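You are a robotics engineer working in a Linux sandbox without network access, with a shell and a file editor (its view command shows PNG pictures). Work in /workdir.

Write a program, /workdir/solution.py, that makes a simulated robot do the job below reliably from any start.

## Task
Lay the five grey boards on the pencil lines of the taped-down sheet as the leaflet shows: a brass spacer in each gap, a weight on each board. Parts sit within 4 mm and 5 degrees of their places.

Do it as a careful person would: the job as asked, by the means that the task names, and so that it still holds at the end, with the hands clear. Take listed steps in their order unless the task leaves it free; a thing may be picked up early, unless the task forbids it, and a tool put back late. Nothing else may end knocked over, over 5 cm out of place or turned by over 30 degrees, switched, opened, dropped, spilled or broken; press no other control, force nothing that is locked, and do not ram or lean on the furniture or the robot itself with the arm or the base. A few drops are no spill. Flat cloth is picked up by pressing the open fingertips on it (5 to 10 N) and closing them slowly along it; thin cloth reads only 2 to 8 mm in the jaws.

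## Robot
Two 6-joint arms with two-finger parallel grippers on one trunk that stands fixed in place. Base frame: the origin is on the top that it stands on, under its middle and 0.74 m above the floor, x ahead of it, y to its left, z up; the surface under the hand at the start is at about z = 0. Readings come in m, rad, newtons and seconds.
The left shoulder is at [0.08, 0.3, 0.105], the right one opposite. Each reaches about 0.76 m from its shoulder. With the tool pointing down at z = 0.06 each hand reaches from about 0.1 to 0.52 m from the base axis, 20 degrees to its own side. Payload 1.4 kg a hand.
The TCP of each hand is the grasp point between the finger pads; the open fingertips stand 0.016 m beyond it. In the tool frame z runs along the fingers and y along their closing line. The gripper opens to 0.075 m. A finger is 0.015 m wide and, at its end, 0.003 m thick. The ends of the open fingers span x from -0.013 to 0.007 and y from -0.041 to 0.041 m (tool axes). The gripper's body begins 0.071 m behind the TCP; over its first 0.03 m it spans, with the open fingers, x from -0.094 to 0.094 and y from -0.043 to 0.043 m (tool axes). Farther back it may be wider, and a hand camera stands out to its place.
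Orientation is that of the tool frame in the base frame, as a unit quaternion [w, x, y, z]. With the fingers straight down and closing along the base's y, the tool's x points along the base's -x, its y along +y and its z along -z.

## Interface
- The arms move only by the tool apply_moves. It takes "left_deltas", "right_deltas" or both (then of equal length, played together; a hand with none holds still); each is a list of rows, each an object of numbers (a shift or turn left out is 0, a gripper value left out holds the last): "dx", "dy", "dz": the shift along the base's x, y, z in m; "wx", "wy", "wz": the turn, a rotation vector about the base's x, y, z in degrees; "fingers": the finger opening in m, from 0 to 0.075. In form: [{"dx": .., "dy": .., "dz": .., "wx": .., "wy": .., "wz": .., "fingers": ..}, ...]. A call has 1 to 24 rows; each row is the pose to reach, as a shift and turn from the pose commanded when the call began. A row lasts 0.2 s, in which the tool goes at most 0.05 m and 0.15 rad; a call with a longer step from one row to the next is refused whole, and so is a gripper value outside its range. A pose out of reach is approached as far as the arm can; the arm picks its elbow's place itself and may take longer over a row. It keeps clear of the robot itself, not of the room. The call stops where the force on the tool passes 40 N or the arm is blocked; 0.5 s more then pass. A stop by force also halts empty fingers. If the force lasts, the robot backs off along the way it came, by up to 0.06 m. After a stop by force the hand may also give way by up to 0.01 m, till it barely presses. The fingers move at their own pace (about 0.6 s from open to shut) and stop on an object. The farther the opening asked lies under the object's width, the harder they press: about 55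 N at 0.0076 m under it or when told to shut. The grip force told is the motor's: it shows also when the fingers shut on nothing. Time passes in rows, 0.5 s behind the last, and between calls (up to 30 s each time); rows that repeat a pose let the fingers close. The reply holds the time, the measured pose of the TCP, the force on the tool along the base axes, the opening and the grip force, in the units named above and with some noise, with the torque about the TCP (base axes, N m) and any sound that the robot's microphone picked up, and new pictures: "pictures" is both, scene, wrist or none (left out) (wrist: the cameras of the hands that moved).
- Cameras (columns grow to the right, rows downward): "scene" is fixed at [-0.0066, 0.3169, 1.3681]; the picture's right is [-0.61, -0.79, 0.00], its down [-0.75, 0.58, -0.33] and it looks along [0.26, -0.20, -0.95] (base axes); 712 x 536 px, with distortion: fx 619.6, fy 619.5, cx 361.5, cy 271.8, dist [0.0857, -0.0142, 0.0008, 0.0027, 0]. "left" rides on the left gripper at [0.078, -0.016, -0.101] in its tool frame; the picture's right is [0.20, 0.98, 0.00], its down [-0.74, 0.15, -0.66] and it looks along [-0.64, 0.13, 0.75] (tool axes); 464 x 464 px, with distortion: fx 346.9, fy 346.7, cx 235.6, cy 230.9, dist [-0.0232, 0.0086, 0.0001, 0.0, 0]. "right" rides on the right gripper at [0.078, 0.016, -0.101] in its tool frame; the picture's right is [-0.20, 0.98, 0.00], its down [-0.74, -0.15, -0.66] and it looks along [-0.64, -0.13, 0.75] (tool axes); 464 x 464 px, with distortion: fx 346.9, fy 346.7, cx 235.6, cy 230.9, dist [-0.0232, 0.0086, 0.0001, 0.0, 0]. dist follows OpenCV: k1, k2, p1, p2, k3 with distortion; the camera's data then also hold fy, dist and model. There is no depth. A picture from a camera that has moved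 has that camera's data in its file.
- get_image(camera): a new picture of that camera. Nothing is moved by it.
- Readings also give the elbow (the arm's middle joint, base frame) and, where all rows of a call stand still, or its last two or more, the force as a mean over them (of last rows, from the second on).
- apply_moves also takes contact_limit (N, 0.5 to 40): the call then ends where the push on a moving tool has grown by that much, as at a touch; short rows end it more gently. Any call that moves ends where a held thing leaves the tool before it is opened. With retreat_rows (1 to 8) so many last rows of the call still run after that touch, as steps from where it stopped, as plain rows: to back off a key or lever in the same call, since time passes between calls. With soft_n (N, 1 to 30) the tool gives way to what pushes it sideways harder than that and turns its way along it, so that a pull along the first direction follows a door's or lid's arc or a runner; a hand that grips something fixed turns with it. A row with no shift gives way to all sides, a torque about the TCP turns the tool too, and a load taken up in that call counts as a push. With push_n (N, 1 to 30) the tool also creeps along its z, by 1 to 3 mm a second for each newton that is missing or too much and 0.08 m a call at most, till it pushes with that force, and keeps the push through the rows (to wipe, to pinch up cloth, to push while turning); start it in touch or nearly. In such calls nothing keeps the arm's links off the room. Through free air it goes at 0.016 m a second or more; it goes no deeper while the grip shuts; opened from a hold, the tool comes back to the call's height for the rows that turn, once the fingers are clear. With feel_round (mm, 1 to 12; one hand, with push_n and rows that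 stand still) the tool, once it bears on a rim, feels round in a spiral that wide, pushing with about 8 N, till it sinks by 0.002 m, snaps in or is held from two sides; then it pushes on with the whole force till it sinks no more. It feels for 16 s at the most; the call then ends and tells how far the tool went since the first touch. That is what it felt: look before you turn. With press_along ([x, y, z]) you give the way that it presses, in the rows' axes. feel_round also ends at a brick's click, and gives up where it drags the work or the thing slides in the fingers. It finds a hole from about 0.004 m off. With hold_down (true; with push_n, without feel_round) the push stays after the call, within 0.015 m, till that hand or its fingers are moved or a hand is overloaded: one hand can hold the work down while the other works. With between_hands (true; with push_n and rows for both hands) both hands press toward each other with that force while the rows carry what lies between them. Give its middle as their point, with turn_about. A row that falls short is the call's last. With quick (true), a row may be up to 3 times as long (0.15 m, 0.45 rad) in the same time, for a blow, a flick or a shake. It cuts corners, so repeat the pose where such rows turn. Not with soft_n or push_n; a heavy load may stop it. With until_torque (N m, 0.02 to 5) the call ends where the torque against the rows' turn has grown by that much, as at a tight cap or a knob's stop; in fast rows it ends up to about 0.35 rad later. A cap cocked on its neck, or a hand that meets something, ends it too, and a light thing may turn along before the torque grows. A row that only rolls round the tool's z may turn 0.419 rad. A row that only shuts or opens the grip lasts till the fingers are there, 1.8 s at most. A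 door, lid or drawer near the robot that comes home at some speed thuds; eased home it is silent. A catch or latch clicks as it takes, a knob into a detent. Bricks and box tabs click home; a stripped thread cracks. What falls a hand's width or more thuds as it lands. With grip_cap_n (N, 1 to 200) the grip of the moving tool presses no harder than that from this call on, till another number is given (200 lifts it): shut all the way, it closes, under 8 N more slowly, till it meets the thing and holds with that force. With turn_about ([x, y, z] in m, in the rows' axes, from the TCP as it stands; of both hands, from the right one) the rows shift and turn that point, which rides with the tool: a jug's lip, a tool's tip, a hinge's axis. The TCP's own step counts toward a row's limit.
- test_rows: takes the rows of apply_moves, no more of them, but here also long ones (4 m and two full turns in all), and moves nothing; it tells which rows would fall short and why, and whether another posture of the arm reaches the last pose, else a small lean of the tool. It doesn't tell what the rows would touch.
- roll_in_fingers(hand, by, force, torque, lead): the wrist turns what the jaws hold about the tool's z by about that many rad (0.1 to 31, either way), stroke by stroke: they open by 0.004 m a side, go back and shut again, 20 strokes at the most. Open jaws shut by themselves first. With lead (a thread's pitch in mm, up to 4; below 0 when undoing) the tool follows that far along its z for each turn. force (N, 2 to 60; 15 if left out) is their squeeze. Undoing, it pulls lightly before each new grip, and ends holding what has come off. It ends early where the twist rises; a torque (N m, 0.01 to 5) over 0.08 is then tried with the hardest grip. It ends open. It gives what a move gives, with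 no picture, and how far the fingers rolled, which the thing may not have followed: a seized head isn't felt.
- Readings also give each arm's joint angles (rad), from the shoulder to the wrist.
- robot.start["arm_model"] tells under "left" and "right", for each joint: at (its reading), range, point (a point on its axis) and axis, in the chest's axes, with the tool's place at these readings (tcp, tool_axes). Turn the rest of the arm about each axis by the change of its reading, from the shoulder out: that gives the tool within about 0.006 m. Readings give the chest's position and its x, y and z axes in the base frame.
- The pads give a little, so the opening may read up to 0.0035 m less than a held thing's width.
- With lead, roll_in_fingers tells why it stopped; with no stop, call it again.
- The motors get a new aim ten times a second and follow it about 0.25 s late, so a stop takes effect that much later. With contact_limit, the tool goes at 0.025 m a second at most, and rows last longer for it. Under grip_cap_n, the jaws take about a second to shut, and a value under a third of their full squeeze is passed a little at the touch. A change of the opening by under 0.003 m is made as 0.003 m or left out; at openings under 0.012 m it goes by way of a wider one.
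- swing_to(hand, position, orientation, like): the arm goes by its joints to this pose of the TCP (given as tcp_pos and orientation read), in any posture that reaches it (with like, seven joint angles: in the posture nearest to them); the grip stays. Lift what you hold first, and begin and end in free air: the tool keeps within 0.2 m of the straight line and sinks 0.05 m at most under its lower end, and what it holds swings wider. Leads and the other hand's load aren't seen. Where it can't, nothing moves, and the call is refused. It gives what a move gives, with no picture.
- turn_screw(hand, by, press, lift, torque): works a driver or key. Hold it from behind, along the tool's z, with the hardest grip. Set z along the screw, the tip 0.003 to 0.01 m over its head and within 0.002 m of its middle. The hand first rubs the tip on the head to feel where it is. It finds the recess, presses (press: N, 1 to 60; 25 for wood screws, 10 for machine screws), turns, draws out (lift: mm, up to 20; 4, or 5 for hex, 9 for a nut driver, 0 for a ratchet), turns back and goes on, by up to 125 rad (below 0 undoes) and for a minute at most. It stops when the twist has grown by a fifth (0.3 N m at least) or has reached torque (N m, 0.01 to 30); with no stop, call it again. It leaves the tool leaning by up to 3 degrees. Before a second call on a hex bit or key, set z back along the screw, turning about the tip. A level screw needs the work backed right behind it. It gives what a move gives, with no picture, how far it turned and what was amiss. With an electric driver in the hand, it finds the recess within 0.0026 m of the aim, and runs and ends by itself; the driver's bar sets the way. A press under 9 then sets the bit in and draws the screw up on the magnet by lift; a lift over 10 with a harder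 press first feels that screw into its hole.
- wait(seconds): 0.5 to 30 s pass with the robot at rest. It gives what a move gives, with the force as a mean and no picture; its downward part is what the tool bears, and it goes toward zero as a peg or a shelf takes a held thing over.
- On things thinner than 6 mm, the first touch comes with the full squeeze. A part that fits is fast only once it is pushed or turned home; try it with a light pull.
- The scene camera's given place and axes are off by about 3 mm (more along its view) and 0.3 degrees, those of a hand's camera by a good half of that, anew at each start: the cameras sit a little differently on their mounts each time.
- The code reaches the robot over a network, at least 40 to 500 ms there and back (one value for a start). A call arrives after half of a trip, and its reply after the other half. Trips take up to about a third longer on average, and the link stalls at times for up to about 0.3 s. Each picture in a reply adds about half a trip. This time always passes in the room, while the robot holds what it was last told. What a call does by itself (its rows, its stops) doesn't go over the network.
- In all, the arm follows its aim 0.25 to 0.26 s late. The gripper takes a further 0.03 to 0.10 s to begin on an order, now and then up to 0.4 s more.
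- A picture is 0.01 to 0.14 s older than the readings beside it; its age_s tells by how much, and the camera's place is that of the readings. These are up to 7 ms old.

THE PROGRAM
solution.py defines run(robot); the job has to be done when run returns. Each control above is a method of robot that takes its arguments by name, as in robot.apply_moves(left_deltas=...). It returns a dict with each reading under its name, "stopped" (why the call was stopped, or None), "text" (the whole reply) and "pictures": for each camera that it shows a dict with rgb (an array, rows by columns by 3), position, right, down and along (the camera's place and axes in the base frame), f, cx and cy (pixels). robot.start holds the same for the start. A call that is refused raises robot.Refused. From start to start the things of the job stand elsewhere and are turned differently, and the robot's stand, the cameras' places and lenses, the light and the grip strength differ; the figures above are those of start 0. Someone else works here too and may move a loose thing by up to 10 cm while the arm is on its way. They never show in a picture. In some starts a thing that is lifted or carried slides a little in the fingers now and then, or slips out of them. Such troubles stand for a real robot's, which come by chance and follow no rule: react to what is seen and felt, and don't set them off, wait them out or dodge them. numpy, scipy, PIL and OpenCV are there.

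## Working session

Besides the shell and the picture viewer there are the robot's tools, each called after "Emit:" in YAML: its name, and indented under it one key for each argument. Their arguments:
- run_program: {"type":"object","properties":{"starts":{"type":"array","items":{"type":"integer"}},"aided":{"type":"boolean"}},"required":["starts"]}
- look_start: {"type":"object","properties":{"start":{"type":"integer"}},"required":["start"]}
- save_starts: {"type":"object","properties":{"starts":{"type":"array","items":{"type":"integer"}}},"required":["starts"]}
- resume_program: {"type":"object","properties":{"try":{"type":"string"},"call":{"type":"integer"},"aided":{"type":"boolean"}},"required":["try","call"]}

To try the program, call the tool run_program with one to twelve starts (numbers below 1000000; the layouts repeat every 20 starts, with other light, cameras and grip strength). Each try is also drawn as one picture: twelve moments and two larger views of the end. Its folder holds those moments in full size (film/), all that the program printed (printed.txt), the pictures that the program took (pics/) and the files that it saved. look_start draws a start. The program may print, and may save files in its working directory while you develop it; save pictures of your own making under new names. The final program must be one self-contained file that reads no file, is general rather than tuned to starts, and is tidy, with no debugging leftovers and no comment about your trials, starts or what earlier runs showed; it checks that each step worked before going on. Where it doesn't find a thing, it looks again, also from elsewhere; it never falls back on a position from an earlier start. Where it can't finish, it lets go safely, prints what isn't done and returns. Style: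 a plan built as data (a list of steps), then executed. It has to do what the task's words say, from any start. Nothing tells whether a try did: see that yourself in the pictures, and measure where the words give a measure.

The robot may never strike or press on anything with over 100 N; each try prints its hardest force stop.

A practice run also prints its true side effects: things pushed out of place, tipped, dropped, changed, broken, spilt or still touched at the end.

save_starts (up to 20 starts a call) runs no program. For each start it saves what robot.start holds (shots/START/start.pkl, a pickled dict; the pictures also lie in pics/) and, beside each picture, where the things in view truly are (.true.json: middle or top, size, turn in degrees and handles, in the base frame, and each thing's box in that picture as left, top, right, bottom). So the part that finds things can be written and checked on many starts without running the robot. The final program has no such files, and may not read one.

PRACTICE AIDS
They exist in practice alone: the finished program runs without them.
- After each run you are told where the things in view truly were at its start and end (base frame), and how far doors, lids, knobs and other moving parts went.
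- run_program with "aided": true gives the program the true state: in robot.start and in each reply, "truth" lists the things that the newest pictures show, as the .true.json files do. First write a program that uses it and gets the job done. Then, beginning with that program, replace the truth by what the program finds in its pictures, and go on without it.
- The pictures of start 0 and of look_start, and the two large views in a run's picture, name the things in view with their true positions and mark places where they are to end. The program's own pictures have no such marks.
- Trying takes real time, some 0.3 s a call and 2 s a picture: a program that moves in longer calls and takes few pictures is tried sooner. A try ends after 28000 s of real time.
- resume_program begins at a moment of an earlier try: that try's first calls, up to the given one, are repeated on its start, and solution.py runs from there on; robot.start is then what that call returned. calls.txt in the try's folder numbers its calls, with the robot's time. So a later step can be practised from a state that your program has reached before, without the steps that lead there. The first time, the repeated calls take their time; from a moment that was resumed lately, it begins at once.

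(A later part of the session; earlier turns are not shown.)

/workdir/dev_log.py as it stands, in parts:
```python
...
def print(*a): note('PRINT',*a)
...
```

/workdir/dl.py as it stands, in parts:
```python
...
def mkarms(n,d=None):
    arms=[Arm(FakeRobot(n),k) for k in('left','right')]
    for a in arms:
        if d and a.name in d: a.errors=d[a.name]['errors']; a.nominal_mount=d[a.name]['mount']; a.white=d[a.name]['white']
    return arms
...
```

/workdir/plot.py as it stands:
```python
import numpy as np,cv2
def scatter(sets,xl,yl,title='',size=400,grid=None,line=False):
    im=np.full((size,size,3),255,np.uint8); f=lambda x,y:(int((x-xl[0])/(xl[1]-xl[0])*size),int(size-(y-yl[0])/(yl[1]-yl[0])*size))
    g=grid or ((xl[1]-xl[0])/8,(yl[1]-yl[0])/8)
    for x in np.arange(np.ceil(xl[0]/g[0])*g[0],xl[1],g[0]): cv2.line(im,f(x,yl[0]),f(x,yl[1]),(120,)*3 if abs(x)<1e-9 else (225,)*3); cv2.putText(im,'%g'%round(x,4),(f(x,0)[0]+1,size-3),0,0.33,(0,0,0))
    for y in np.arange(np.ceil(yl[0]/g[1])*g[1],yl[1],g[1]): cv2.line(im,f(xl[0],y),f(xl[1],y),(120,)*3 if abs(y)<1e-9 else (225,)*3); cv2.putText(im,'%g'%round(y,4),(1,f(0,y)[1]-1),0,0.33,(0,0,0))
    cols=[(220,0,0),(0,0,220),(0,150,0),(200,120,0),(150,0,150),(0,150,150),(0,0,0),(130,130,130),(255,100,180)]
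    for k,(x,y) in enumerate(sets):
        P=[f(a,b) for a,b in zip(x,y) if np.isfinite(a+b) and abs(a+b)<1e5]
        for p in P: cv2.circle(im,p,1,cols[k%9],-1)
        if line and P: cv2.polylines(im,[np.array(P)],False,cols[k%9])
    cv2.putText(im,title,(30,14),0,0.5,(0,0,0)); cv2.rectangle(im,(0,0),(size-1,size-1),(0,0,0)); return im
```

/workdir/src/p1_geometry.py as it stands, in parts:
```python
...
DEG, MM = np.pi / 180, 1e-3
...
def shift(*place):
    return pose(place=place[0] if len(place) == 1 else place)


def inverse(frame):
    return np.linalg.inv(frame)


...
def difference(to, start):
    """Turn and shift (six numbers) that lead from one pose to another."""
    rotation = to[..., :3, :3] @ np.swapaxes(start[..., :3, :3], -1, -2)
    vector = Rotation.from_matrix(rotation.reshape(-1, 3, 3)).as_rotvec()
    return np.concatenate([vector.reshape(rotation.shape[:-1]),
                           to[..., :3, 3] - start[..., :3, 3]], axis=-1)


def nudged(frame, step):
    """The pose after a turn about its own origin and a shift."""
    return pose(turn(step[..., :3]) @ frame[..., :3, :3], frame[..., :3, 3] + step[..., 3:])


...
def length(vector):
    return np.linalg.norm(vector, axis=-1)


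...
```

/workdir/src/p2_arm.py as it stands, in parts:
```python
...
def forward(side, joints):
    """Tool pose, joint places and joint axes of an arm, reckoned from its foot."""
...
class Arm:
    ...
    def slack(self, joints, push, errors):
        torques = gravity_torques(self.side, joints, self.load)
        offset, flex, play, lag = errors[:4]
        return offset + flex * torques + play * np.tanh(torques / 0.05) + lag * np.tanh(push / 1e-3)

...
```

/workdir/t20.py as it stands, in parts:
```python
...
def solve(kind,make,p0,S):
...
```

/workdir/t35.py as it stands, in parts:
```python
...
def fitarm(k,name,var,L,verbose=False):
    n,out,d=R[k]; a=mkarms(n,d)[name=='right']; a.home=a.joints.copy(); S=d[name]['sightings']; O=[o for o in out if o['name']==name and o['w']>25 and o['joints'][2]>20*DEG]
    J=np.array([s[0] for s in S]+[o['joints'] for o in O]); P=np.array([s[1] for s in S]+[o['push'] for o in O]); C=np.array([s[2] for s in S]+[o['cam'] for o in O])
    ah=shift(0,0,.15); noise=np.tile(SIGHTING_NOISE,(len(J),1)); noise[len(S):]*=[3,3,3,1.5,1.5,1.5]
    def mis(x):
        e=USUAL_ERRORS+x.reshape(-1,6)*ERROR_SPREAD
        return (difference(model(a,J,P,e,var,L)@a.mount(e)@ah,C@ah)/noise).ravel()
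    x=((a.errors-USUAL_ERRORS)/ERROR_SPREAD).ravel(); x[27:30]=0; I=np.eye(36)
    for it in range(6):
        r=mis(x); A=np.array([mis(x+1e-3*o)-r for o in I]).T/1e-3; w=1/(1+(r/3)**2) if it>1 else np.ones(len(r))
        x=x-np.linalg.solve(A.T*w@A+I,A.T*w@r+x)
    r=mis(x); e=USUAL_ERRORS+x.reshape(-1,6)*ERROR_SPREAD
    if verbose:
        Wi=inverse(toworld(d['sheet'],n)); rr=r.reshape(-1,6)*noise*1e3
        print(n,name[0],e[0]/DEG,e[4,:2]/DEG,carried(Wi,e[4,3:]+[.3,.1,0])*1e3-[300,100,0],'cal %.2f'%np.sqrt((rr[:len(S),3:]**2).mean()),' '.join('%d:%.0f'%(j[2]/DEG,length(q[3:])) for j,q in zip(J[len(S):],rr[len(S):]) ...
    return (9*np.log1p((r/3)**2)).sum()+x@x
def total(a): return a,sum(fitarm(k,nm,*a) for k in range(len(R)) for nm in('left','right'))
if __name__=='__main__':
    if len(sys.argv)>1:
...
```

```bash
cd /workdir && python - <<'E'
from dl import *
for n in (0,5,11,13,19): print(n,[(a.joints/DEG).round() for a in mkarms(n)])
E
sed -i 's/a.home=a.joints.copy()/a.home=np.array([0,25,75,80,90,0])*DEG/' t35.py && python t35.py | head -20
```

```text
0 [array([ 0., 25., 75., 80., 90.,  0.]), array([ 0., 26., 73., 82., 90.,  1.])]
5 [array([-49.,   4., 103.,  73.,  90., -49.]), array([ 0., 26., 74., 82., 90.,  0.])]
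11 [array([-45.,   5., 101.,  74.,  91., -45.]), array([ 0., 26., 74., 82., 90.,  0.])]
13 [array([-47.,   4., 101.,  76.,  90., -47.]), array([ 0., 26., 74., 82., 90.,  1.])]
19 [array([-48.,   4., 102.,  74.,  91., -48.]), array([ 0., 26., 74., 82., 90.,  0.])]
('', 9) 1822
('', 0.12) 1837
('', 0.15) 1756
('', 0.18) 1751
('i', 0.12) 1746
('i', 0.15) 1715
('i', 0.18) 1744
('ic', 0.12) 2829
('ic', 0.15) 2651
('ic', 0.18) 2373
('ir', 0.12) 2508
('ir', 0.15) 2212
('ir', 0.18) 2062
('n', 0.16) 1846
('n', 0.2) 1757
('n', 0.24) 1757
('in', 0.16) 1762
('in', 0.2) 1717
('in', 0.24) 1776
```

```bash
cd /workdir && python t35.py i 0.15 | cut -c1-200
```

```text
1 l [-0.43  0.78 -0.44 -1.2  -1.06 -0.39] [-0.03 -1.4 ] [-0.37 -0.2  -0.44] cal 0.23 25:3
1 r [-0.23  0.07 -0.15 -4.32 -0.43  4.59] [ 0.12 -0.66] [ 1.31 -0.83  0.12] cal 0.43 23:4
10 l [ 0.61 -0.11 -0.27 -0.88  2.07  0.04] [-0.19 -0.56] [0.31 0.86 0.1 ] cal 0.34 33:3
10 r [ 0.27 -0.12  0.21  3.32  0.91  1.69] [-0.19 -0.91] [ 1.27 -1.01  0.5 ] cal 0.43 21:5 42:3 33:5 20:7 20:4
18 l [ 0.21  0.07 -0.35  3.11 -0.32 -3.05] [ 0.27 -0.8 ] [ 1.24 -0.39 -0.44] cal 0.41 40:3 27:4 21:13
18 r [ 0.   -0.21 -0.1   1.95  0.15 -1.51] [-0.07 -0.94] [-0.23  0.32  0.47] cal 0.46 
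25 l [ 0.56 -0.11 -0.27 -0.07  1.49 -1.35] [-0.2  -0.42] [0.16 0.47 0.47] cal 0.26 
25 r [ 0.02 -0.07 -0.06  0.47 -0.3   3.21] [-0.07 -0.89] [0.07 0.43 0.83] cal 0.41 
31 l [ 0.11 -0.08 -0.06 -4.13  0.73  0.46] [-0.19 -0.6 ] [ 0.22  0.32 -0.65] cal 0.33 
31 r [-0.03 -0.36 -0.14 -0.26  0.03 -0.59] [-0.18 -0.62] [-1.19  0.71  0.51] cal 0.62 62:3
53 l [-0.68 -1.01 -0.82 -4.56 -2.56  2.16] [-0.01  0.39] [ 0.51 -0.67 -2.16] cal 0.96 48:3 42:3
53 r [ 0.03 -0.76 -0.36  1.1  -0.11 -3.25] [ 0.11 -0.18] [ 0.68  0.76 -1.16] cal 0.74 85:3
6 l [-0.22  0.5  -0.2   0.08 -0.76 -2.05] [ 0.25 -1.38] [-0.13 -0.43 -0.57] cal 0.33 
6 r [-0.06 -0.4  -0.16  2.83  0.24  1.33] [-0.16 -0.58] [0.29 0.96 0.81] cal 0.52 53:3
79 l [-0.5  -0.01 -0.78 -0.77 -1.75  2.88] [ 0.11 -0.97] [-0.21 -0.47 -0.24] cal 0.33 
79 r [-0.81  0.54 -0.6   2.49 -2.7   2.54] [-0.23 -0.65] [-0.24  0.97  0.16] cal 0.40 
```

```bash
cd /workdir && cat > t37.py <<'E'
import t35
from t35 import *
def jac(side,q):
    t,pl,ax=forward(side,q); return np.swapaxes(np.concatenate([ax,np.cross(ax,t[...,None,:3,3]-pl)],-1),-1,-2),t
def dls(side,q,target,lam,k,L,norm,each):
    dq=0*q
    lim=lambda d:d*np.minimum(1,L/((length(d) if norm else np.abs(d).max(-1))+1e-9))[...,None]
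    for _ in range(k):
        J,t=jac(side,q+dq); s=np.linalg.solve(np.swapaxes(J,-1,-2)@J+lam**2*np.eye(6),np.swapaxes(J,-1,-2)@difference(target,t)[...,None])[...,0]
        dq=dq+lim(s) if each else lim(dq+s)
    return dq
def model(a,J,push,err,var,L):
    rev,lam,k,norm,each=var; foot=a.foot; side=a.side; inner=nudged(np.eye(4),err[4]*[1,1,1,0,0,0])
    c=(forward(side,a.home)[0]-inner@forward(side,a.home+a.slack(a.home,0.,err))[0])[:3,3]; M=shift(c)@inner
    q1=J+a.slack(J,push,err); q=q1+dls(side,q1,M@forward(side,q1)[0],lam,k,L,norm,each)
    if rev:
        for _ in range(4): q=0.3*q+0.7*(q1-dls(side,q,inverse(M)@forward(side,q)[0],lam,k,L,norm,each))
    return shift(err[4,3:])@foot@forward(side,q)[0]
t35.model=model
SEL=[(0,'right'),(1,'right'),(2,'left'),(2,'right'),(4,'left'),(5,'left')]
def total(a): return a,[round(fitarm(k,nm,*a)) for k,nm in SEL]
if __name__=='__main__':
    V=eval(sys.argv[1])
    for a,t in Pool(2).map(total,V): print(a,t,sum(t))
E
python - <<'E'
import sys; sys.path.insert(0,'/workdir')
from t35 import *
print([r[0] for r in R]); print([round(fitarm(k,nm,'i',.15)) for k,nm in [(0,'right'),(1,'right'),(2,'left'),(2,'right'),(4,'left'),(5,'left')]])
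E
time python t37.py "[((rev,lam,k,0,0),L) for rev in (0,1) for lam,k in((0.001,1),(0.001,3),(0.02,1)) for L in (.15,.18)]+[((rev,lam,k,0,0),9) for rev in (0,1) for lam,k in((0.03,2),(0.05,4))]"
```

```text
[1, 10, 18, 25, 31, 53, 6, 79]
[108, 216, 167, 155, 64, 256]
((0, 0.001, 1, 0, 0), 0.15) [143, 203, 164, 150, 81, 251] 992
((0, 0.001, 1, 0, 0), 0.18) [135, 214, 177, 155, 85, 294] 1060
((0, 0.001, 3, 0, 0), 0.15) [107, 186, 152, 167, 64, 211] 887
((0, 0.001, 3, 0, 0), 0.18) [113, 213, 153, 170, 72, 240] 961
((0, 0.02, 1, 0, 0), 0.15) [110, 187, 203, 178, 79, 246] 1003
((0, 0.02, 1, 0, 0), 0.18) [118, 231, 203, 177, 86, 270] 1085
((1, 0.001, 1, 0, 0), 0.15) [129, 241, 140, 183, 123, 312] 1128
((1, 0.001, 1, 0, 0), 0.18) [131, 273, 138, 168, 156, 364] 1230
((1, 0.001, 3, 0, 0), 0.15) [119, 181, 139, 153, 64, 200] 856
((1, 0.001, 3, 0, 0), 0.18) [117, 207, 149, 155, 71, 212] 911
((1, 0.02, 1, 0, 0), 0.15) [125, 217, 186, 170, 113, 292] 1103
((1, 0.02, 1, 0, 0), 0.18) [134, 232, 190, 170, 114, 336] 1176
((0, 0.03, 2, 0, 0), 9) [125, 253, 184, 174, 75, 286] 1097
((0, 0.05, 4, 0, 0), 9) [121, 253, 184, 173, 75, 286] 1092
((1, 0.03, 2, 0, 0), 9) [122, 260, 185, 171, 75, 284] 1097
((1, 0.05, 4, 0, 0), 9) [119, 260, 184, 172, 75, 285] 1095
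real	1m4.606s
user	1m51.053s
sys	0m0.520s
```

```bash
cd /workdir && wc -l src/*.py && cat dev_x.py | head -30 && cat mk.sh && cat src/p1_geometry.py src/p2_arm.py
```

```text
   97 src/p1_geometry.py
  240 src/p2_arm.py
  213 src/p3_room.py
  237 src/p4_view.py
  312 src/p5_things.py
  170 src/p6_look.py
  196 src/p7_plan.py
  164 src/p8_handle.py
  167 src/p9_job.py
 1796 total

def _x(robot):
    job=Job(robot); job.prepare(); room=job.room; STATE['tag']='sweep'
    for arm in job.arms[::-1]:
        job.take(arm)
        out=room.sheet[:3,3]-arm.foot[:3,3]; b=np.arctan2(out[1],out[0])/DEG
        for bearing,link in ([(-8,-12),(14,-12),(b,0)] if arm.side<0 else [(b,0)]):
            for q in (85,72,62,54,47,41,35,29,23,17):
                th=(q-13.8); sh=62-th/2; lk=link+(q<60)*(60-q)*0.15
                J=np.array([-arm.side*bearing,sh,q,min(lk+180-sh-q,86),90,0])*DEG
                if room.risk(arm,J[None],WIDEST,margin=0.03)[0]>60: continue
                try: travel(room,arm,J,WIDEST)
                except Trouble as t: note('PRINT',t,robot.last['text'][:400]); continue
                hand_view(arm)
_run=_x
#!/bin/bash
cat src/p*.py "$@" > solution.py
"""Lay out the five boards of a box on the pencil lines, with spacers and weights.

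The arms are first calibrated on the pencil lines, the table is surveyed with the hand
cameras, and then the leaflet's steps (see PLAN) are done and checked one by one.
All lengths are in metres and all poses are 4 x 4 matrices in the table's frame.
"""
import copy
import itertools
from dataclasses import dataclass
from functools import cached_property

import cv2
import numpy as np
from scipy import ndimage
from scipy.spatial import KDTree
from scipy.spatial.transform import Rotation

X, Y, Z = np.eye(3)
DEG, MM = np.pi / 180, 1e-3
DOWN = np.diag([-1.0, 1.0, -1.0])


class Trouble(Exception):
    """Something did not work as it was meant to."""


# ---------------------------------------------------------------- poses

def turn(vector):
    """Rotation matrices of rotation vectors."""
    vector = np.array(vector, float)
    return Rotation.from_rotvec(vector.reshape(-1, 3)).as_matrix().reshape(vector.shape + (3,))


def about(axis, angle):
    return turn(np.multiply.outer(angle, axis))


def pose(rotation=np.eye(3), place=(0, 0, 0)):
    place = np.asarray(place, float)
    result = np.zeros(np.broadcast_shapes(rotation.shape[:-2], place.shape[:-1]) + (4, 4))
    result[..., :3, :3], result[..., :3, 3], result[..., 3, 3] = rotation, place, 1
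    return result


def shift(*place):
    return pose(place=place[0] if len(place) == 1 else place)


def inverse(frame):
    return np.linalg.inv(frame)


def carried(frame, points):
    """Points given in a frame, in the axes that the frame is given in."""
    return np.asarray(points) @ np.swapaxes(frame[..., :3, :3], -1, -2) + (
        frame[:3, 3] if frame.ndim == 2 else frame[..., None, :3, 3])


def difference(to, start):
    """Turn and shift (six numbers) that lead from one pose to another."""
    rotation = to[..., :3, :3] @ np.swapaxes(start[..., :3, :3], -1, -2)
    vector = Rotation.from_matrix(rotation.reshape(-1, 3, 3)).as_rotvec()
    return np.concatenate([vector.reshape(rotation.shape[:-1]),
                           to[..., :3, 3] - start[..., :3, 3]], axis=-1)


def nudged(frame, step):
    """The pose after a turn about its own origin and a shift."""
    return pose(turn(step[..., :3]) @ frame[..., :3, :3], frame[..., :3, 3] + step[..., 3:])


def line(start, end, step):
    """Poses that lead straight from one to another, at most a step apart."""
    way = difference(end, start)
    count = int(max(length(way[3:]) / step, length(way[:3]) / (5 * step))) + 1
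    return nudged(start, np.outer(np.arange(1, count + 1) / count, way))


def turned(frame, pivot, rotation):
    """The pose after a turn about a point."""
    return shift(pivot) @ pose(rotation) @ shift(-pivot) @ frame


def length(vector):
    return np.linalg.norm(vector, axis=-1)


def unit(vector):
    return vector / (length(vector)[..., None] + 1e-12)


def grid(*axes):
    """All combinations of the given values, one in a row."""
    return np.stack(np.meshgrid(*axes, indexing="ij"), axis=-1).reshape(-1, len(axes))


# ---------------------------------------------------------------- the arms

JOINT_LOW = np.array([-2.583, -1.536, 0.035, -1.536, 0.035, -2.059])
JOINT_HIGH = np.array([3.019, 2.059, 3.054, 1.536, 3.107, 2.059])
SHOULDER = np.array([0.02, 0, 0.105])
UPPER_ARM, FOREARM, WRIST_LINK = 0.264, np.array([0.245, 0, 0.06]), 0.074
WRIST_TO_TCP = np.array([0.044, 0, 0.1663])
LINK_MASSES = (1.4, 1.0, 0.45, 0.4, 0.7)
WIDEST = 0.075

# Ways in which the true arm differs from its readings: usual value and spread.
ARM_ERRORS = {
    "offset": (np.zeros(6), np.array([1, 0.5, 0.5, 2.5, 2, 3.5]) * DEG),
    "flex": (np.array([0, 0.045, 0.11, 0.2, 0.13, 0]) * DEG,
             np.array([0.001, 0.03, 0.04, 0.1, 0.1, 0.1]) * DEG),
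    "play": (np.array([0, 0.18, 0, 0.03, 0.1, 0.04]) * DEG,
             np.array([0.001, 0.1, 0.05, 0.06, 0.06, 0.05]) * DEG),
    "lag": (np.array([-0.07, 0, -0.01, -0.02, 0, -0.035]) * DEG, np.full(6, 0.03 * DEG)),
    "stand": (np.array([-0.1 * DEG, -0.7 * DEG, 0, 0, 0, 0]),
              np.array([0.3 * DEG, 0.45 * DEG, 0.01 * DEG, 15 * MM, 10 * MM, 3 * MM])),
    "mount": (np.zeros(6), np.array([0.18 * DEG] * 3 + [1.5 * MM, 1.5 * MM, 2.2 * MM])),
}
USUAL_ERRORS, ERROR_SPREAD = (np.array(column) for column in zip(*ARM_ERRORS.values()))
SIGHTING_NOISE = np.array([0.12 * DEG] * 3 + [0.45 * MM] * 3)
# How far (rad) a joint's aim leads before the joint breaks loose, and its N m per rad.
STICTION = np.array([3, 7, 6, 4.5, 5, 7]) * 1e-3
STIFFNESS = np.array([80, 80, 80, 40, 10, 10])


def forward(side, joints):
    """Tool pose, joint places and joint axes of an arm, reckoned from its foot."""
    swing = about(Z, -side * joints[..., 0])
    pitches = np.cumsum(joints[..., 1:4] - [0, np.pi / 2, np.pi / 2], axis=-1)
    upper, fore, link = (swing @ about(Y, pitches[..., i]) for i in range(3))
    shoulder = swing @ SHOULDER
    elbow = shoulder + UPPER_ARM * upper[..., 2]
    knuckle = elbow + fore @ FOREARM
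    wrist = knuckle - WRIST_LINK * link[..., 2]
    hand = (link @ about(X, side * (joints[..., 4] - np.pi / 2))
            @ about(Z, side * joints[..., 5]) @ DOWN)
    places = np.stack([shoulder, shoulder, elbow, knuckle, wrist, wrist], axis=-2)
    axes = np.stack([-side * swing[..., 2], swing[..., 1], swing[..., 1], swing[..., 1],
                     side * link[..., 0], -side * hand[..., 2]], axis=-2)
    return pose(hand, wrist + hand @ WRIST_TO_TCP), places, axes


def backward(side, tool):
    """Joint angles for tool poses, and how much stretch of the arm they leave."""
    wrist = tool[..., :3, 3] - tool[..., :3, :3] @ WRIST_TO_TCP - SHOULDER[2] * Z
    bearing = np.arctan2(wrist[..., 1], wrist[..., 0])
    hand = about(Z, -bearing) @ tool[..., :3, :3] @ DOWN
    pitch = np.arctan2(hand[..., 0, 2], hand[..., 2, 2])
    out = length(wrist[..., :2]) - SHOULDER[0] + WRIST_LINK * np.sin(pitch)
    up = wrist[..., 2] + WRIST_LINK * np.cos(pitch)
    span, a, b = np.hypot(out, up), UPPER_ARM, length(FOREARM)
    shoulder = np.arctan2(out, up) - np.arccos(
        np.clip((a * a + span * span - b * b) / (2 * a * span), -1, 1))
    elbow = np.arctan2(FOREARM[2], FOREARM[0]) + np.arccos(
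        np.clip((span * span - a * a - b * b) / (2 * a * b), -1, 1))
    joints = np.stack([-side * bearing, shoulder, elbow, pitch + np.pi - shoulder - elbow,
                       np.pi / 2 - side * np.arcsin(np.clip(hand[..., 1, 2], -1, 1)),
                       side * np.arctan2(hand[..., 1, 0], hand[..., 1, 1])], axis=-1)
    return joints, a + b - span


def gravity_torques(side, joints, load):
    tool, places, axes = forward(side, joints)
    middles = [(places[..., i, :] + places[..., i + 1, :]) / 2 for i in (1, 2, 3)]
    middles += [places[..., 4, :], places[..., 5, :] + tool[..., :3, :3] @ [0.012, 0, 0.07],
                tool[..., :3, 3]]
    torques = np.zeros(joints.shape)
    for last, (mass, middle) in enumerate(zip(LINK_MASSES + (load,), middles), start=2):
        moment = np.cross(middle[..., None, :] - places, -9.81 * mass * Z)
        torques[..., :last] += (moment * axes).sum(-1)[..., :last]
    return torques


def camera_pose(picture):
    axes = np.array([picture["right"], picture["down"], picture["along"]]).T
    return pose(Rotation.from_matrix(axes).as_matrix(), picture["position"])


class Arm:
    """One arm. It takes and gives true poses, and makes up for the friction in its joints."""

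    def __init__(self, robot, name):
        self.robot, self.name = robot, name
        self.side = 1 if name == "left" else -1
        self.foot = shift(0.06, 0.3 * self.side, 0)
        self.errors, self.sightings = USUAL_ERRORS.copy(), []
        self.doubt = np.diag(ERROR_SPREAD.ravel() ** 2)
        self.trim = np.zeros(6)
        self.holding = self.held = None  # a thing, and its pose in the tool frame
        self.white = self.sight = None  # the paper's colour, and the camera's field, in its pictures
        self.read(robot.start)
        self.nominal_mount = (inverse(self.foot @ forward(self.side, self.joints)[0])
                              @ camera_pose(robot.start["pictures"][name]))

    def read(self, reply, aim=None):
        w, x, y, z = reply[self.name + "_orientation"]
        tool = pose(Rotation.from_quat([x, y, z, w]).as_matrix(), reply[self.name + "_tcp_pos"])
        self.joints = backward(self.side, inverse(self.foot) @ tool)[0]
        self.aim, self.width = self.joints if aim is None else aim, reply[self.name + "_width"]
        if self.holding:
            self.holding.pose = self.tool @ self.held

    @property
    def load(self):
        return self.holding.kind.mass if self.holding else 0.0

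    # From readings to true poses and back.

    def slack(self, joints, push, errors):
        torques = gravity_torques(self.side, joints, self.load)
        offset, flex, play, lag = errors[:4]
        return offset + flex * torques + play * np.tanh(torques / 0.05) + lag * np.tanh(push / 1e-3)

    def stand(self, errors):
        return nudged(self.foot, errors[4])

    def tool_at(self, joints, push=0.0, errors=None):
        errors = self.errors if errors is None else errors
        return self.stand(errors) @ forward(self.side, joints + self.slack(joints, push, errors))[0]

    def mount(self, errors=None):
        """The camera's pose in the tool frame."""
        return nudged(self.nominal_mount, (self.errors if errors is None else errors)[5])

    @property
    def tool(self):
        return self.tool_at(self.joints, self.aim - self.joints)

    def solve(self, tool, push=0.0):
        """Joint readings for true tool poses, and how far (rad) each keeps from a limit."""
        true, stretch = backward(self.side, inverse(self.stand(self.errors)) @ tool)
        joints = true - self.slack(true - self.errors[0], push, self.errors)
        room = np.minimum(joints - JOINT_LOW, JOINT_HIGH - joints).min(-1)
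        return joints, np.minimum(room, 8 * stretch)

    def camera_at(self, joints, push, errors):
        return self.tool_at(joints, push, errors) @ self.mount(errors)

    def calibrate(self, camera):
        """Take in that the camera is now seen to have this true pose."""
        self.sightings.append((self.joints, self.aim - self.joints, camera))
        joints, pushes, cameras = (np.array(column) for column in zip(*self.sightings))
        ahead = shift(0, 0, 0.15)

        def misfit(scaled):
            errors = USUAL_ERRORS + scaled.reshape(-1, 6) * ERROR_SPREAD
            reckoned = self.camera_at(joints, pushes, errors)
            return (difference(reckoned @ ahead, cameras @ ahead) / SIGHTING_NOISE).ravel()

        scaled = ((self.errors - USUAL_ERRORS) / ERROR_SPREAD).ravel()
        ones = np.eye(scaled.size)
        for _ in range(3):
            now = misfit(scaled)
            slopes = np.array([misfit(scaled + 1e-3 * one) - now for one in ones]).T / 1e-3
            weights = 1 / (1 + (now / 3) ** 2) if len(joints) > 5 else np.ones(now.size)
            certainty = slopes.T * weights @ slopes + ones
            scaled = scaled - np.linalg.solve(certainty, slopes.T * weights @ now + scaled)
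        self.errors = USUAL_ERRORS + scaled.reshape(-1, 6) * ERROR_SPREAD
        self.doubt = np.linalg.inv(certainty) * np.outer(ERROR_SPREAD, ERROR_SPREAD)

    # Moving.

    def send(self, aims, fingers=None, step=0.04, **options):
        """Command the joints through these aims, in rows that are short enough."""
        rows, last = [], self.aim
        for aim in aims:
            for count in itertools.count(1):
                part = np.linspace(last, aim, count + 1)
                tools = forward(self.side, part)[0]
                steps = difference(tools[1:], tools[:-1])
                if length(steps[:, 3:]).max() < step and length(steps[:, :3]).max() < 0.14:
                    break
            rows += list(part[1:])
            last = aim
        for first in range(0, len(rows), 24):
            part = np.array(rows[first:first + 24])
            steps = difference(forward(self.side, part)[0], forward(self.side, self.aim)[0])
            names = ("wx", "wy", "wz", "dx", "dy", "dz")
            deltas = [dict(zip(names, (row / ([DEG] * 3 + [1] * 3)).tolist())) for row in steps]
            if fingers is not None:
                deltas = [dict(row, fingers=float(fingers)) for row in deltas]
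            reply = self.robot.apply_moves(**{self.name + "_deltas": deltas}, **options)
            stopped = reply["stopped"] or next((key for key in reply if "out of reach" in key), None)
            self.read(reply, None if stopped else part[-1])
            if stopped:
                raise Trouble(f"the {self.name} arm stopped short ({stopped})")

    def sag(self, joints):
        """How far the joints' aims have to lead to bear the load."""
        torques = gravity_torques(self.side, joints, 0) - gravity_torques(self.side, joints, self.load)
        return torques / STIFFNESS + self.trim

    def follow(self, path, **options):
        """Pass through joint readings; each joint's aim leads by its friction."""
        path = np.array(path)
        leads = STICTION / 2 * np.tanh(np.diff(path, axis=0, prepend=[self.joints]) / 2e-3)
        self.send(path + leads + self.sag(path), **options)

    def postures(self, tools):
        joints, room = self.solve(np.asarray(tools))
        if room.min() < 0.005:
            raise Trouble(f"the {self.name} arm cannot reach there")
        return joints

    def glide(self, tool, step=0.012, **options):
        """Move the tool in a straight line."""
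        self.follow(self.postures(line(self.tool, tool, step)), **options)

    def ease(self, tools, shake=1.8, rest=8, **options):
        """Move through poses while a fading shake keeps the joints from sticking."""
        path = self.postures([*tools, *[tools[-1]] * rest])
        rows = np.arange(len(path))
        sizes = np.interp(rows, [len(path) - rest - 2, len(path) - 2, len(path) - 1], [shake, 0.5, 0])
        shakes = np.outer(sizes * (-1) ** rows, STICTION * [1, 1, 1, -1, 1, 1])
        self.send(path + shakes + self.sag(path), **options)

    def settle(self, tool, within=1.5 * MM, **options):
        """Come to rest at a pose in free air, and learn what the aims need for that."""
        for _ in range(4):
            self.ease(line(self.tool, tool, 0.008), **options)
            miss = length(difference(tool, self.tool)[3:])
            if miss < 0.012:
                self.trim = np.clip(self.trim + 0.6 * (self.postures(tool) - self.joints), -0.03, 0.03)
            if miss < within:
                break
        if miss > within + 3 * MM:
            raise Trouble(f"the {self.name} hand is held up by something")

    def grip(self, fingers, **options):
        self.send([self.aim] * 2, fingers=fingers, **options)

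    def relax(self):
        """Stop pressing on whatever the tool touches."""
        self.send([self.joints + self.trim])
```

```bash
cd /workdir && cat t37.py && cat dev_log.py && cat ed.py
```

```text
import t35
from t35 import *
def jac(side,q):
    t,pl,ax=forward(side,q); return np.swapaxes(np.concatenate([ax,np.cross(ax,t[...,None,:3,3]-pl)],-1),-1,-2),t
def dls(side,q,target,lam,k,L,norm,each):
    dq=0*q
    lim=lambda d:d*np.minimum(1,L/((length(d) if norm else np.abs(d).max(-1))+1e-9))[...,None]
    for _ in range(k):
        J,t=jac(side,q+dq); s=np.linalg.solve(np.swapaxes(J,-1,-2)@J+lam**2*np.eye(6),np.swapaxes(J,-1,-2)@difference(target,t)[...,None])[...,0]
        dq=dq+lim(s) if each else lim(dq+s)
    return dq
def model(a,J,push,err,var,L):
    rev,lam,k,norm,each=var; foot=a.foot; side=a.side; inner=nudged(np.eye(4),err[4]*[1,1,1,0,0,0])
    c=(forward(side,a.home)[0]-inner@forward(side,a.home+a.slack(a.home,0.,err))[0])[:3,3]; M=shift(c)@inner
    q1=J+a.slack(J,push,err); q=q1+dls(side,q1,M@forward(side,q1)[0],lam,k,L,norm,each)
    if rev:
        for _ in range(4): q=0.3*q+0.7*(q1-dls(side,q,inverse(M)@forward(side,q)[0],lam,k,L,norm,each))
    return shift(err[4,3:])@foot@forward(side,q)[0]
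t35.model=model
SEL=[(0,'right'),(1,'right'),(2,'left'),(2,'right'),(4,'left'),(5,'left')]
def total(a): return a,[round(fitarm(k,nm,*a)) for k,nm in SEL]
if __name__=='__main__':
    V=eval(sys.argv[1])
    for a,t in Pool(2).map(total,V): print(a,t,sum(t))


import pickle, time, traceback
LOG=[]; EV=[]; STATE={}
def note(*a):
    EV.append(' '.join(str(x) for x in a)); open('events.txt','a').write('%5d %6.0f '%(STATE['robot'].n,STATE['robot'].t)+EV[-1]+'\n')
class Spy:
    def __init__(s,r): s.r=r; s.start=r.start; s.n=0; s.t=0; s.truth=None
    def __getattr__(s,k):
        if k.startswith('__'): raise AttributeError(k)
        f=getattr(s.r,k)
        def g(**kw):
            r=f(**kw); s.n+=1; s.t=r.get('t',s.t) or s.t
            if k=='get_image': s.truth=r.get('truth')
            if r.get('stopped'): note('STOP',r['text'][:300].replace('\n',' | '))
            for key in r:
                if 'sound' in key or 'heard' in key: note('SOUND',r[key])
            s.last=r
            return r
        return g
    def __reduce__(s): return (int,())
def keep(v,arm=None):
    job=STATE.get('job'); v.index=len(LOG)
    LOG.append(dict(tag=STATE.get('tag'),picture=dict(v.picture,rgb=cv2.imencode('.png',v.picture['rgb'])[1]),camera=v.camera,hand=v.hand_hulls,name=arm.name if arm else 'scene',white=None if arm is None else arm.white,
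      joints=None if arm is None else arm.joints,aim=None if arm is None else arm.aim,tool=None if arm is None else arm.tool,width=None if arm is None else arm.width,truth=STATE['robot'].truth,call=STATE['robot'].n,
      things=[(t.kind.name,t.pose.copy(),t.laid,arm is not None and t is arm.holding) for t in job.room.things] if job and job.room else []))
_vi=View.__init__
def _init(s,picture,camera,white=None,hand=(),doubt=2*MM): _vi(s,picture,camera,white,hand,doubt); s.hand_hulls=hand
View.__init__=_init
_hv=hand_view
def hand_view(arm):
    v=_hv(arm); keep(v,arm); return v
_sv=scene_view
def scene_view(robot,sheet=None):
    v=_sv(robot,sheet); keep(v); return v
def f1(v,k=1e3): return '['+' '.join('%.1f'%(x*k) for x in v)+']'
def wrap(name,after=None,tag=True):
    f=globals()[name]
    def g(*a,**k):
        old=STATE.get('tag')
        if tag: STATE['tag']=name
        try: r=f(*a,**k)
        finally: STATE['tag']=old
        if after: after(r,*a,**k)
        return r
    globals()[name]=g
def _fit(r,thing,views,spread,reach=0.012):
    if STATE.get('tag') in('locate','put') and reach!=0.01:
        d=difference(r[0],thing.pose); note('  fit',STATE['tag'],thing.kind.name,[v.index for v in views],'%.2f'%r[1],f1(d[3:]),f1(d[:3],1/DEG))
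    STATE.setdefault('fits',[]).append((STATE.get('tag'),thing.kind.name,[v.index for v in views],thing.pose,r[0],r[1])) if STATE.get('tag') in('locate','put') else 0
wrap('fit',_fit,False)
def _sight(r,room,arm):
    LOG[-1]['drift']=r[1]
wrap('sight',_sight,False)
wrap('calibrate',lambda r,room,arm:note('calibrated',arm.name,len(LOG)))
wrap('look_round',lambda r,room,*a:note('stock',len(LOG),' '.join(sorted(t.kind.name[0]+t.kind.name.split()[-1][:2] for t in room.things))))
wrap('best_move',lambda m,*a:note('MOVE',m.thing.kind.name,f1(m.thing.middle),m.arm.name,'cost %.0f'%m.cost,'tilt %.0f'%(np.arccos(min(1,-m.tool[2,2]))/DEG),'w',m.grip.width,'final' if m.final else 'relay'))
wrap('locate'); wrap('put',lambda r,room,arm,*a:note('  put')); wrap('pick',lambda r,room,m:note('  picked, width',m.arm.width)); wrap('push',lambda r,room,arm,thing,grip,out,end:note('  pushed',arm.name,out,'tilt %.0f'%(np.arccos(min(1,-r[2,2]))/DEG),'miss',f1(difference(r,end@grip.tool)[3:]),f1(difference(r,end@grip.tool)[:3],1/DEG)))
_ease=Arm.ease
def ease(s,tools,shake=1.8,rest=8,**o):
    _ease(s,tools,shake,rest,**o); STATE.setdefault('ease',[]).append((s.name,STATE.get('tag'),s.load,shake,rest,tools[-1],s.tool,s.postures(tools[-1]),s.joints,s.aim,s.trim.copy(),STATE['robot'].n))
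Arm.ease=ease
_adv=Job.advance
def checkpoint(job):
    STATE.setdefault('points',{})[STATE['robot'].n]=pickle.dumps(dict(sheet=job.room.sheet,full=np.packbits(job.room.full),things=[(t.kind.name,t.pose,t.laid) for t in job.room.things],
        parts={PLAN.index(k):job.room.things.index(t) for k,t in job.parts.items()},
        arms=[{k:v for k,v in a.__dict__.items() if k not in('robot','sight','holding')} for a in job.arms],sights=[(dict(a.sight.picture,rgb=None),np.packbits(a.sight.free)) for a in job.arms]))
def advance(s,step,whim):
    checkpoint(s); note('ADVANCE',step); _adv(s,step,whim)
    if step in s.parts:
        g=s.goal(step); d=difference(inverse(g)@nearest_like(s.parts[step],g),np.eye(4)); note('  => fault %.2f'%s.fault(step),f1(d[3:]),f1(d[:3],1/DEG))
Job.advance=advance
_print=print
def print(*a): note('PRINT',*a)
_ji=Job.__init__
def _jinit(s,robot): _ji(s,robot); STATE['job']=s
Job.__init__=_jinit
def restore(job,blob):
    d=pickle.loads(blob); KK={k.name:k for k in GRIPS}
    for a,e,(p,free) in zip(job.arms,d['arms'],d['sights']):
        a.__dict__.update(e); a.sight=View(dict(p,rgb=np.zeros((464,464,3),np.uint8)),np.eye(4)); a.sight.free=np.unpackbits(free)[:464*464].reshape(464,464)>0
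    job.room=Room(d['sheet'],job.arms); job.room.full=np.unpackbits(d['full'])[:job.room.full.size].reshape(ROOM_CELLS)>0
    job.room.things=[Thing(KK[n],p,l) for n,p,l in d['things']]; job.parts={PLAN[k]:job.room.things[i] for k,i in d['parts'].items()}
RESUME=None; UPTO=None
_run=run
def run(robot):
    spy=STATE['robot']=Spy(robot)
    if UPTO: del PLAN[UPTO:]
    if RESUME:
        import base64,zlib; call,blob=min(RESUME.items(),key=lambda e:abs(e[0]-robot.start['t']))[1]; Job.prepare=lambda s:restore(s,zlib.decompress(base64.b64decode(blob))); spy.n=call
        if not spy.start.get('pictures') or 'left' not in spy.start['pictures'] or 'right' not in spy.start['pictures']:
            fake=dict(right=[1,0,0],down=[0,1,0],along=[0,0,1],position=[0,0,0]); spy.start=dict(spy.start,pictures=dict(left=fake,right=fake))
    try: _run(spy)
    except Exception: note('CRASH',traceback.format_exc()[-1500:]); _print('crash')
    finally:
        job=STATE['job']; note('END',len(LOG),'views')
        data=dict(views=LOG,fits=STATE.get('fits'),ease=STATE.get('ease'),points=STATE.get('points'),sheet=job.room.sheet if job.room else None,things=[(t.kind.name,t.pose,t.laid) for t in job.room.things] if job.room else [])
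        for a in job.arms: data[a.name]=dict(errors=a.errors,sightings=a.sightings,mount=a.nominal_mount,white=a.white)
        pickle.dump(data,open('data.pkl','wb'))
def sub(f,a,b,cnt=1):
    import glob
    f=glob.glob(f'/workdir/src/{f}*')[0] if len(f)==2 else f
    s=open(f).read(); assert a in s,(f,a[:60]); open(f,'w').write(s.replace(a,b,cnt))
def func(f,name,new):
    """replace a top-level def/class (or method if name starts with a dot)"""
    import glob,re
    f=glob.glob(f'/workdir/src/{f}*')[0]; s=open(f).read(); ind='    ' if name[0]=='.' else ''
    m=re.search(r'^(%s@.*\n)*%s(def|class) %s\b'%(ind,ind,name.lstrip('.')),s,re.M); assert m,(f,name)
    e=re.search(r'\n\n+(?=%s)'%(r' {0,4}\S' if ind else r'\S'),s[m.end():]); end=m.end()+e.start() if e else len(s.rstrip('\n'))
    if not new.strip(): s=s[:m.start()]+s[end:].lstrip('\n')
    else: s=s[:m.start()]+new.strip('\n')+s[end:]
    open(f,'w').write(s)
```

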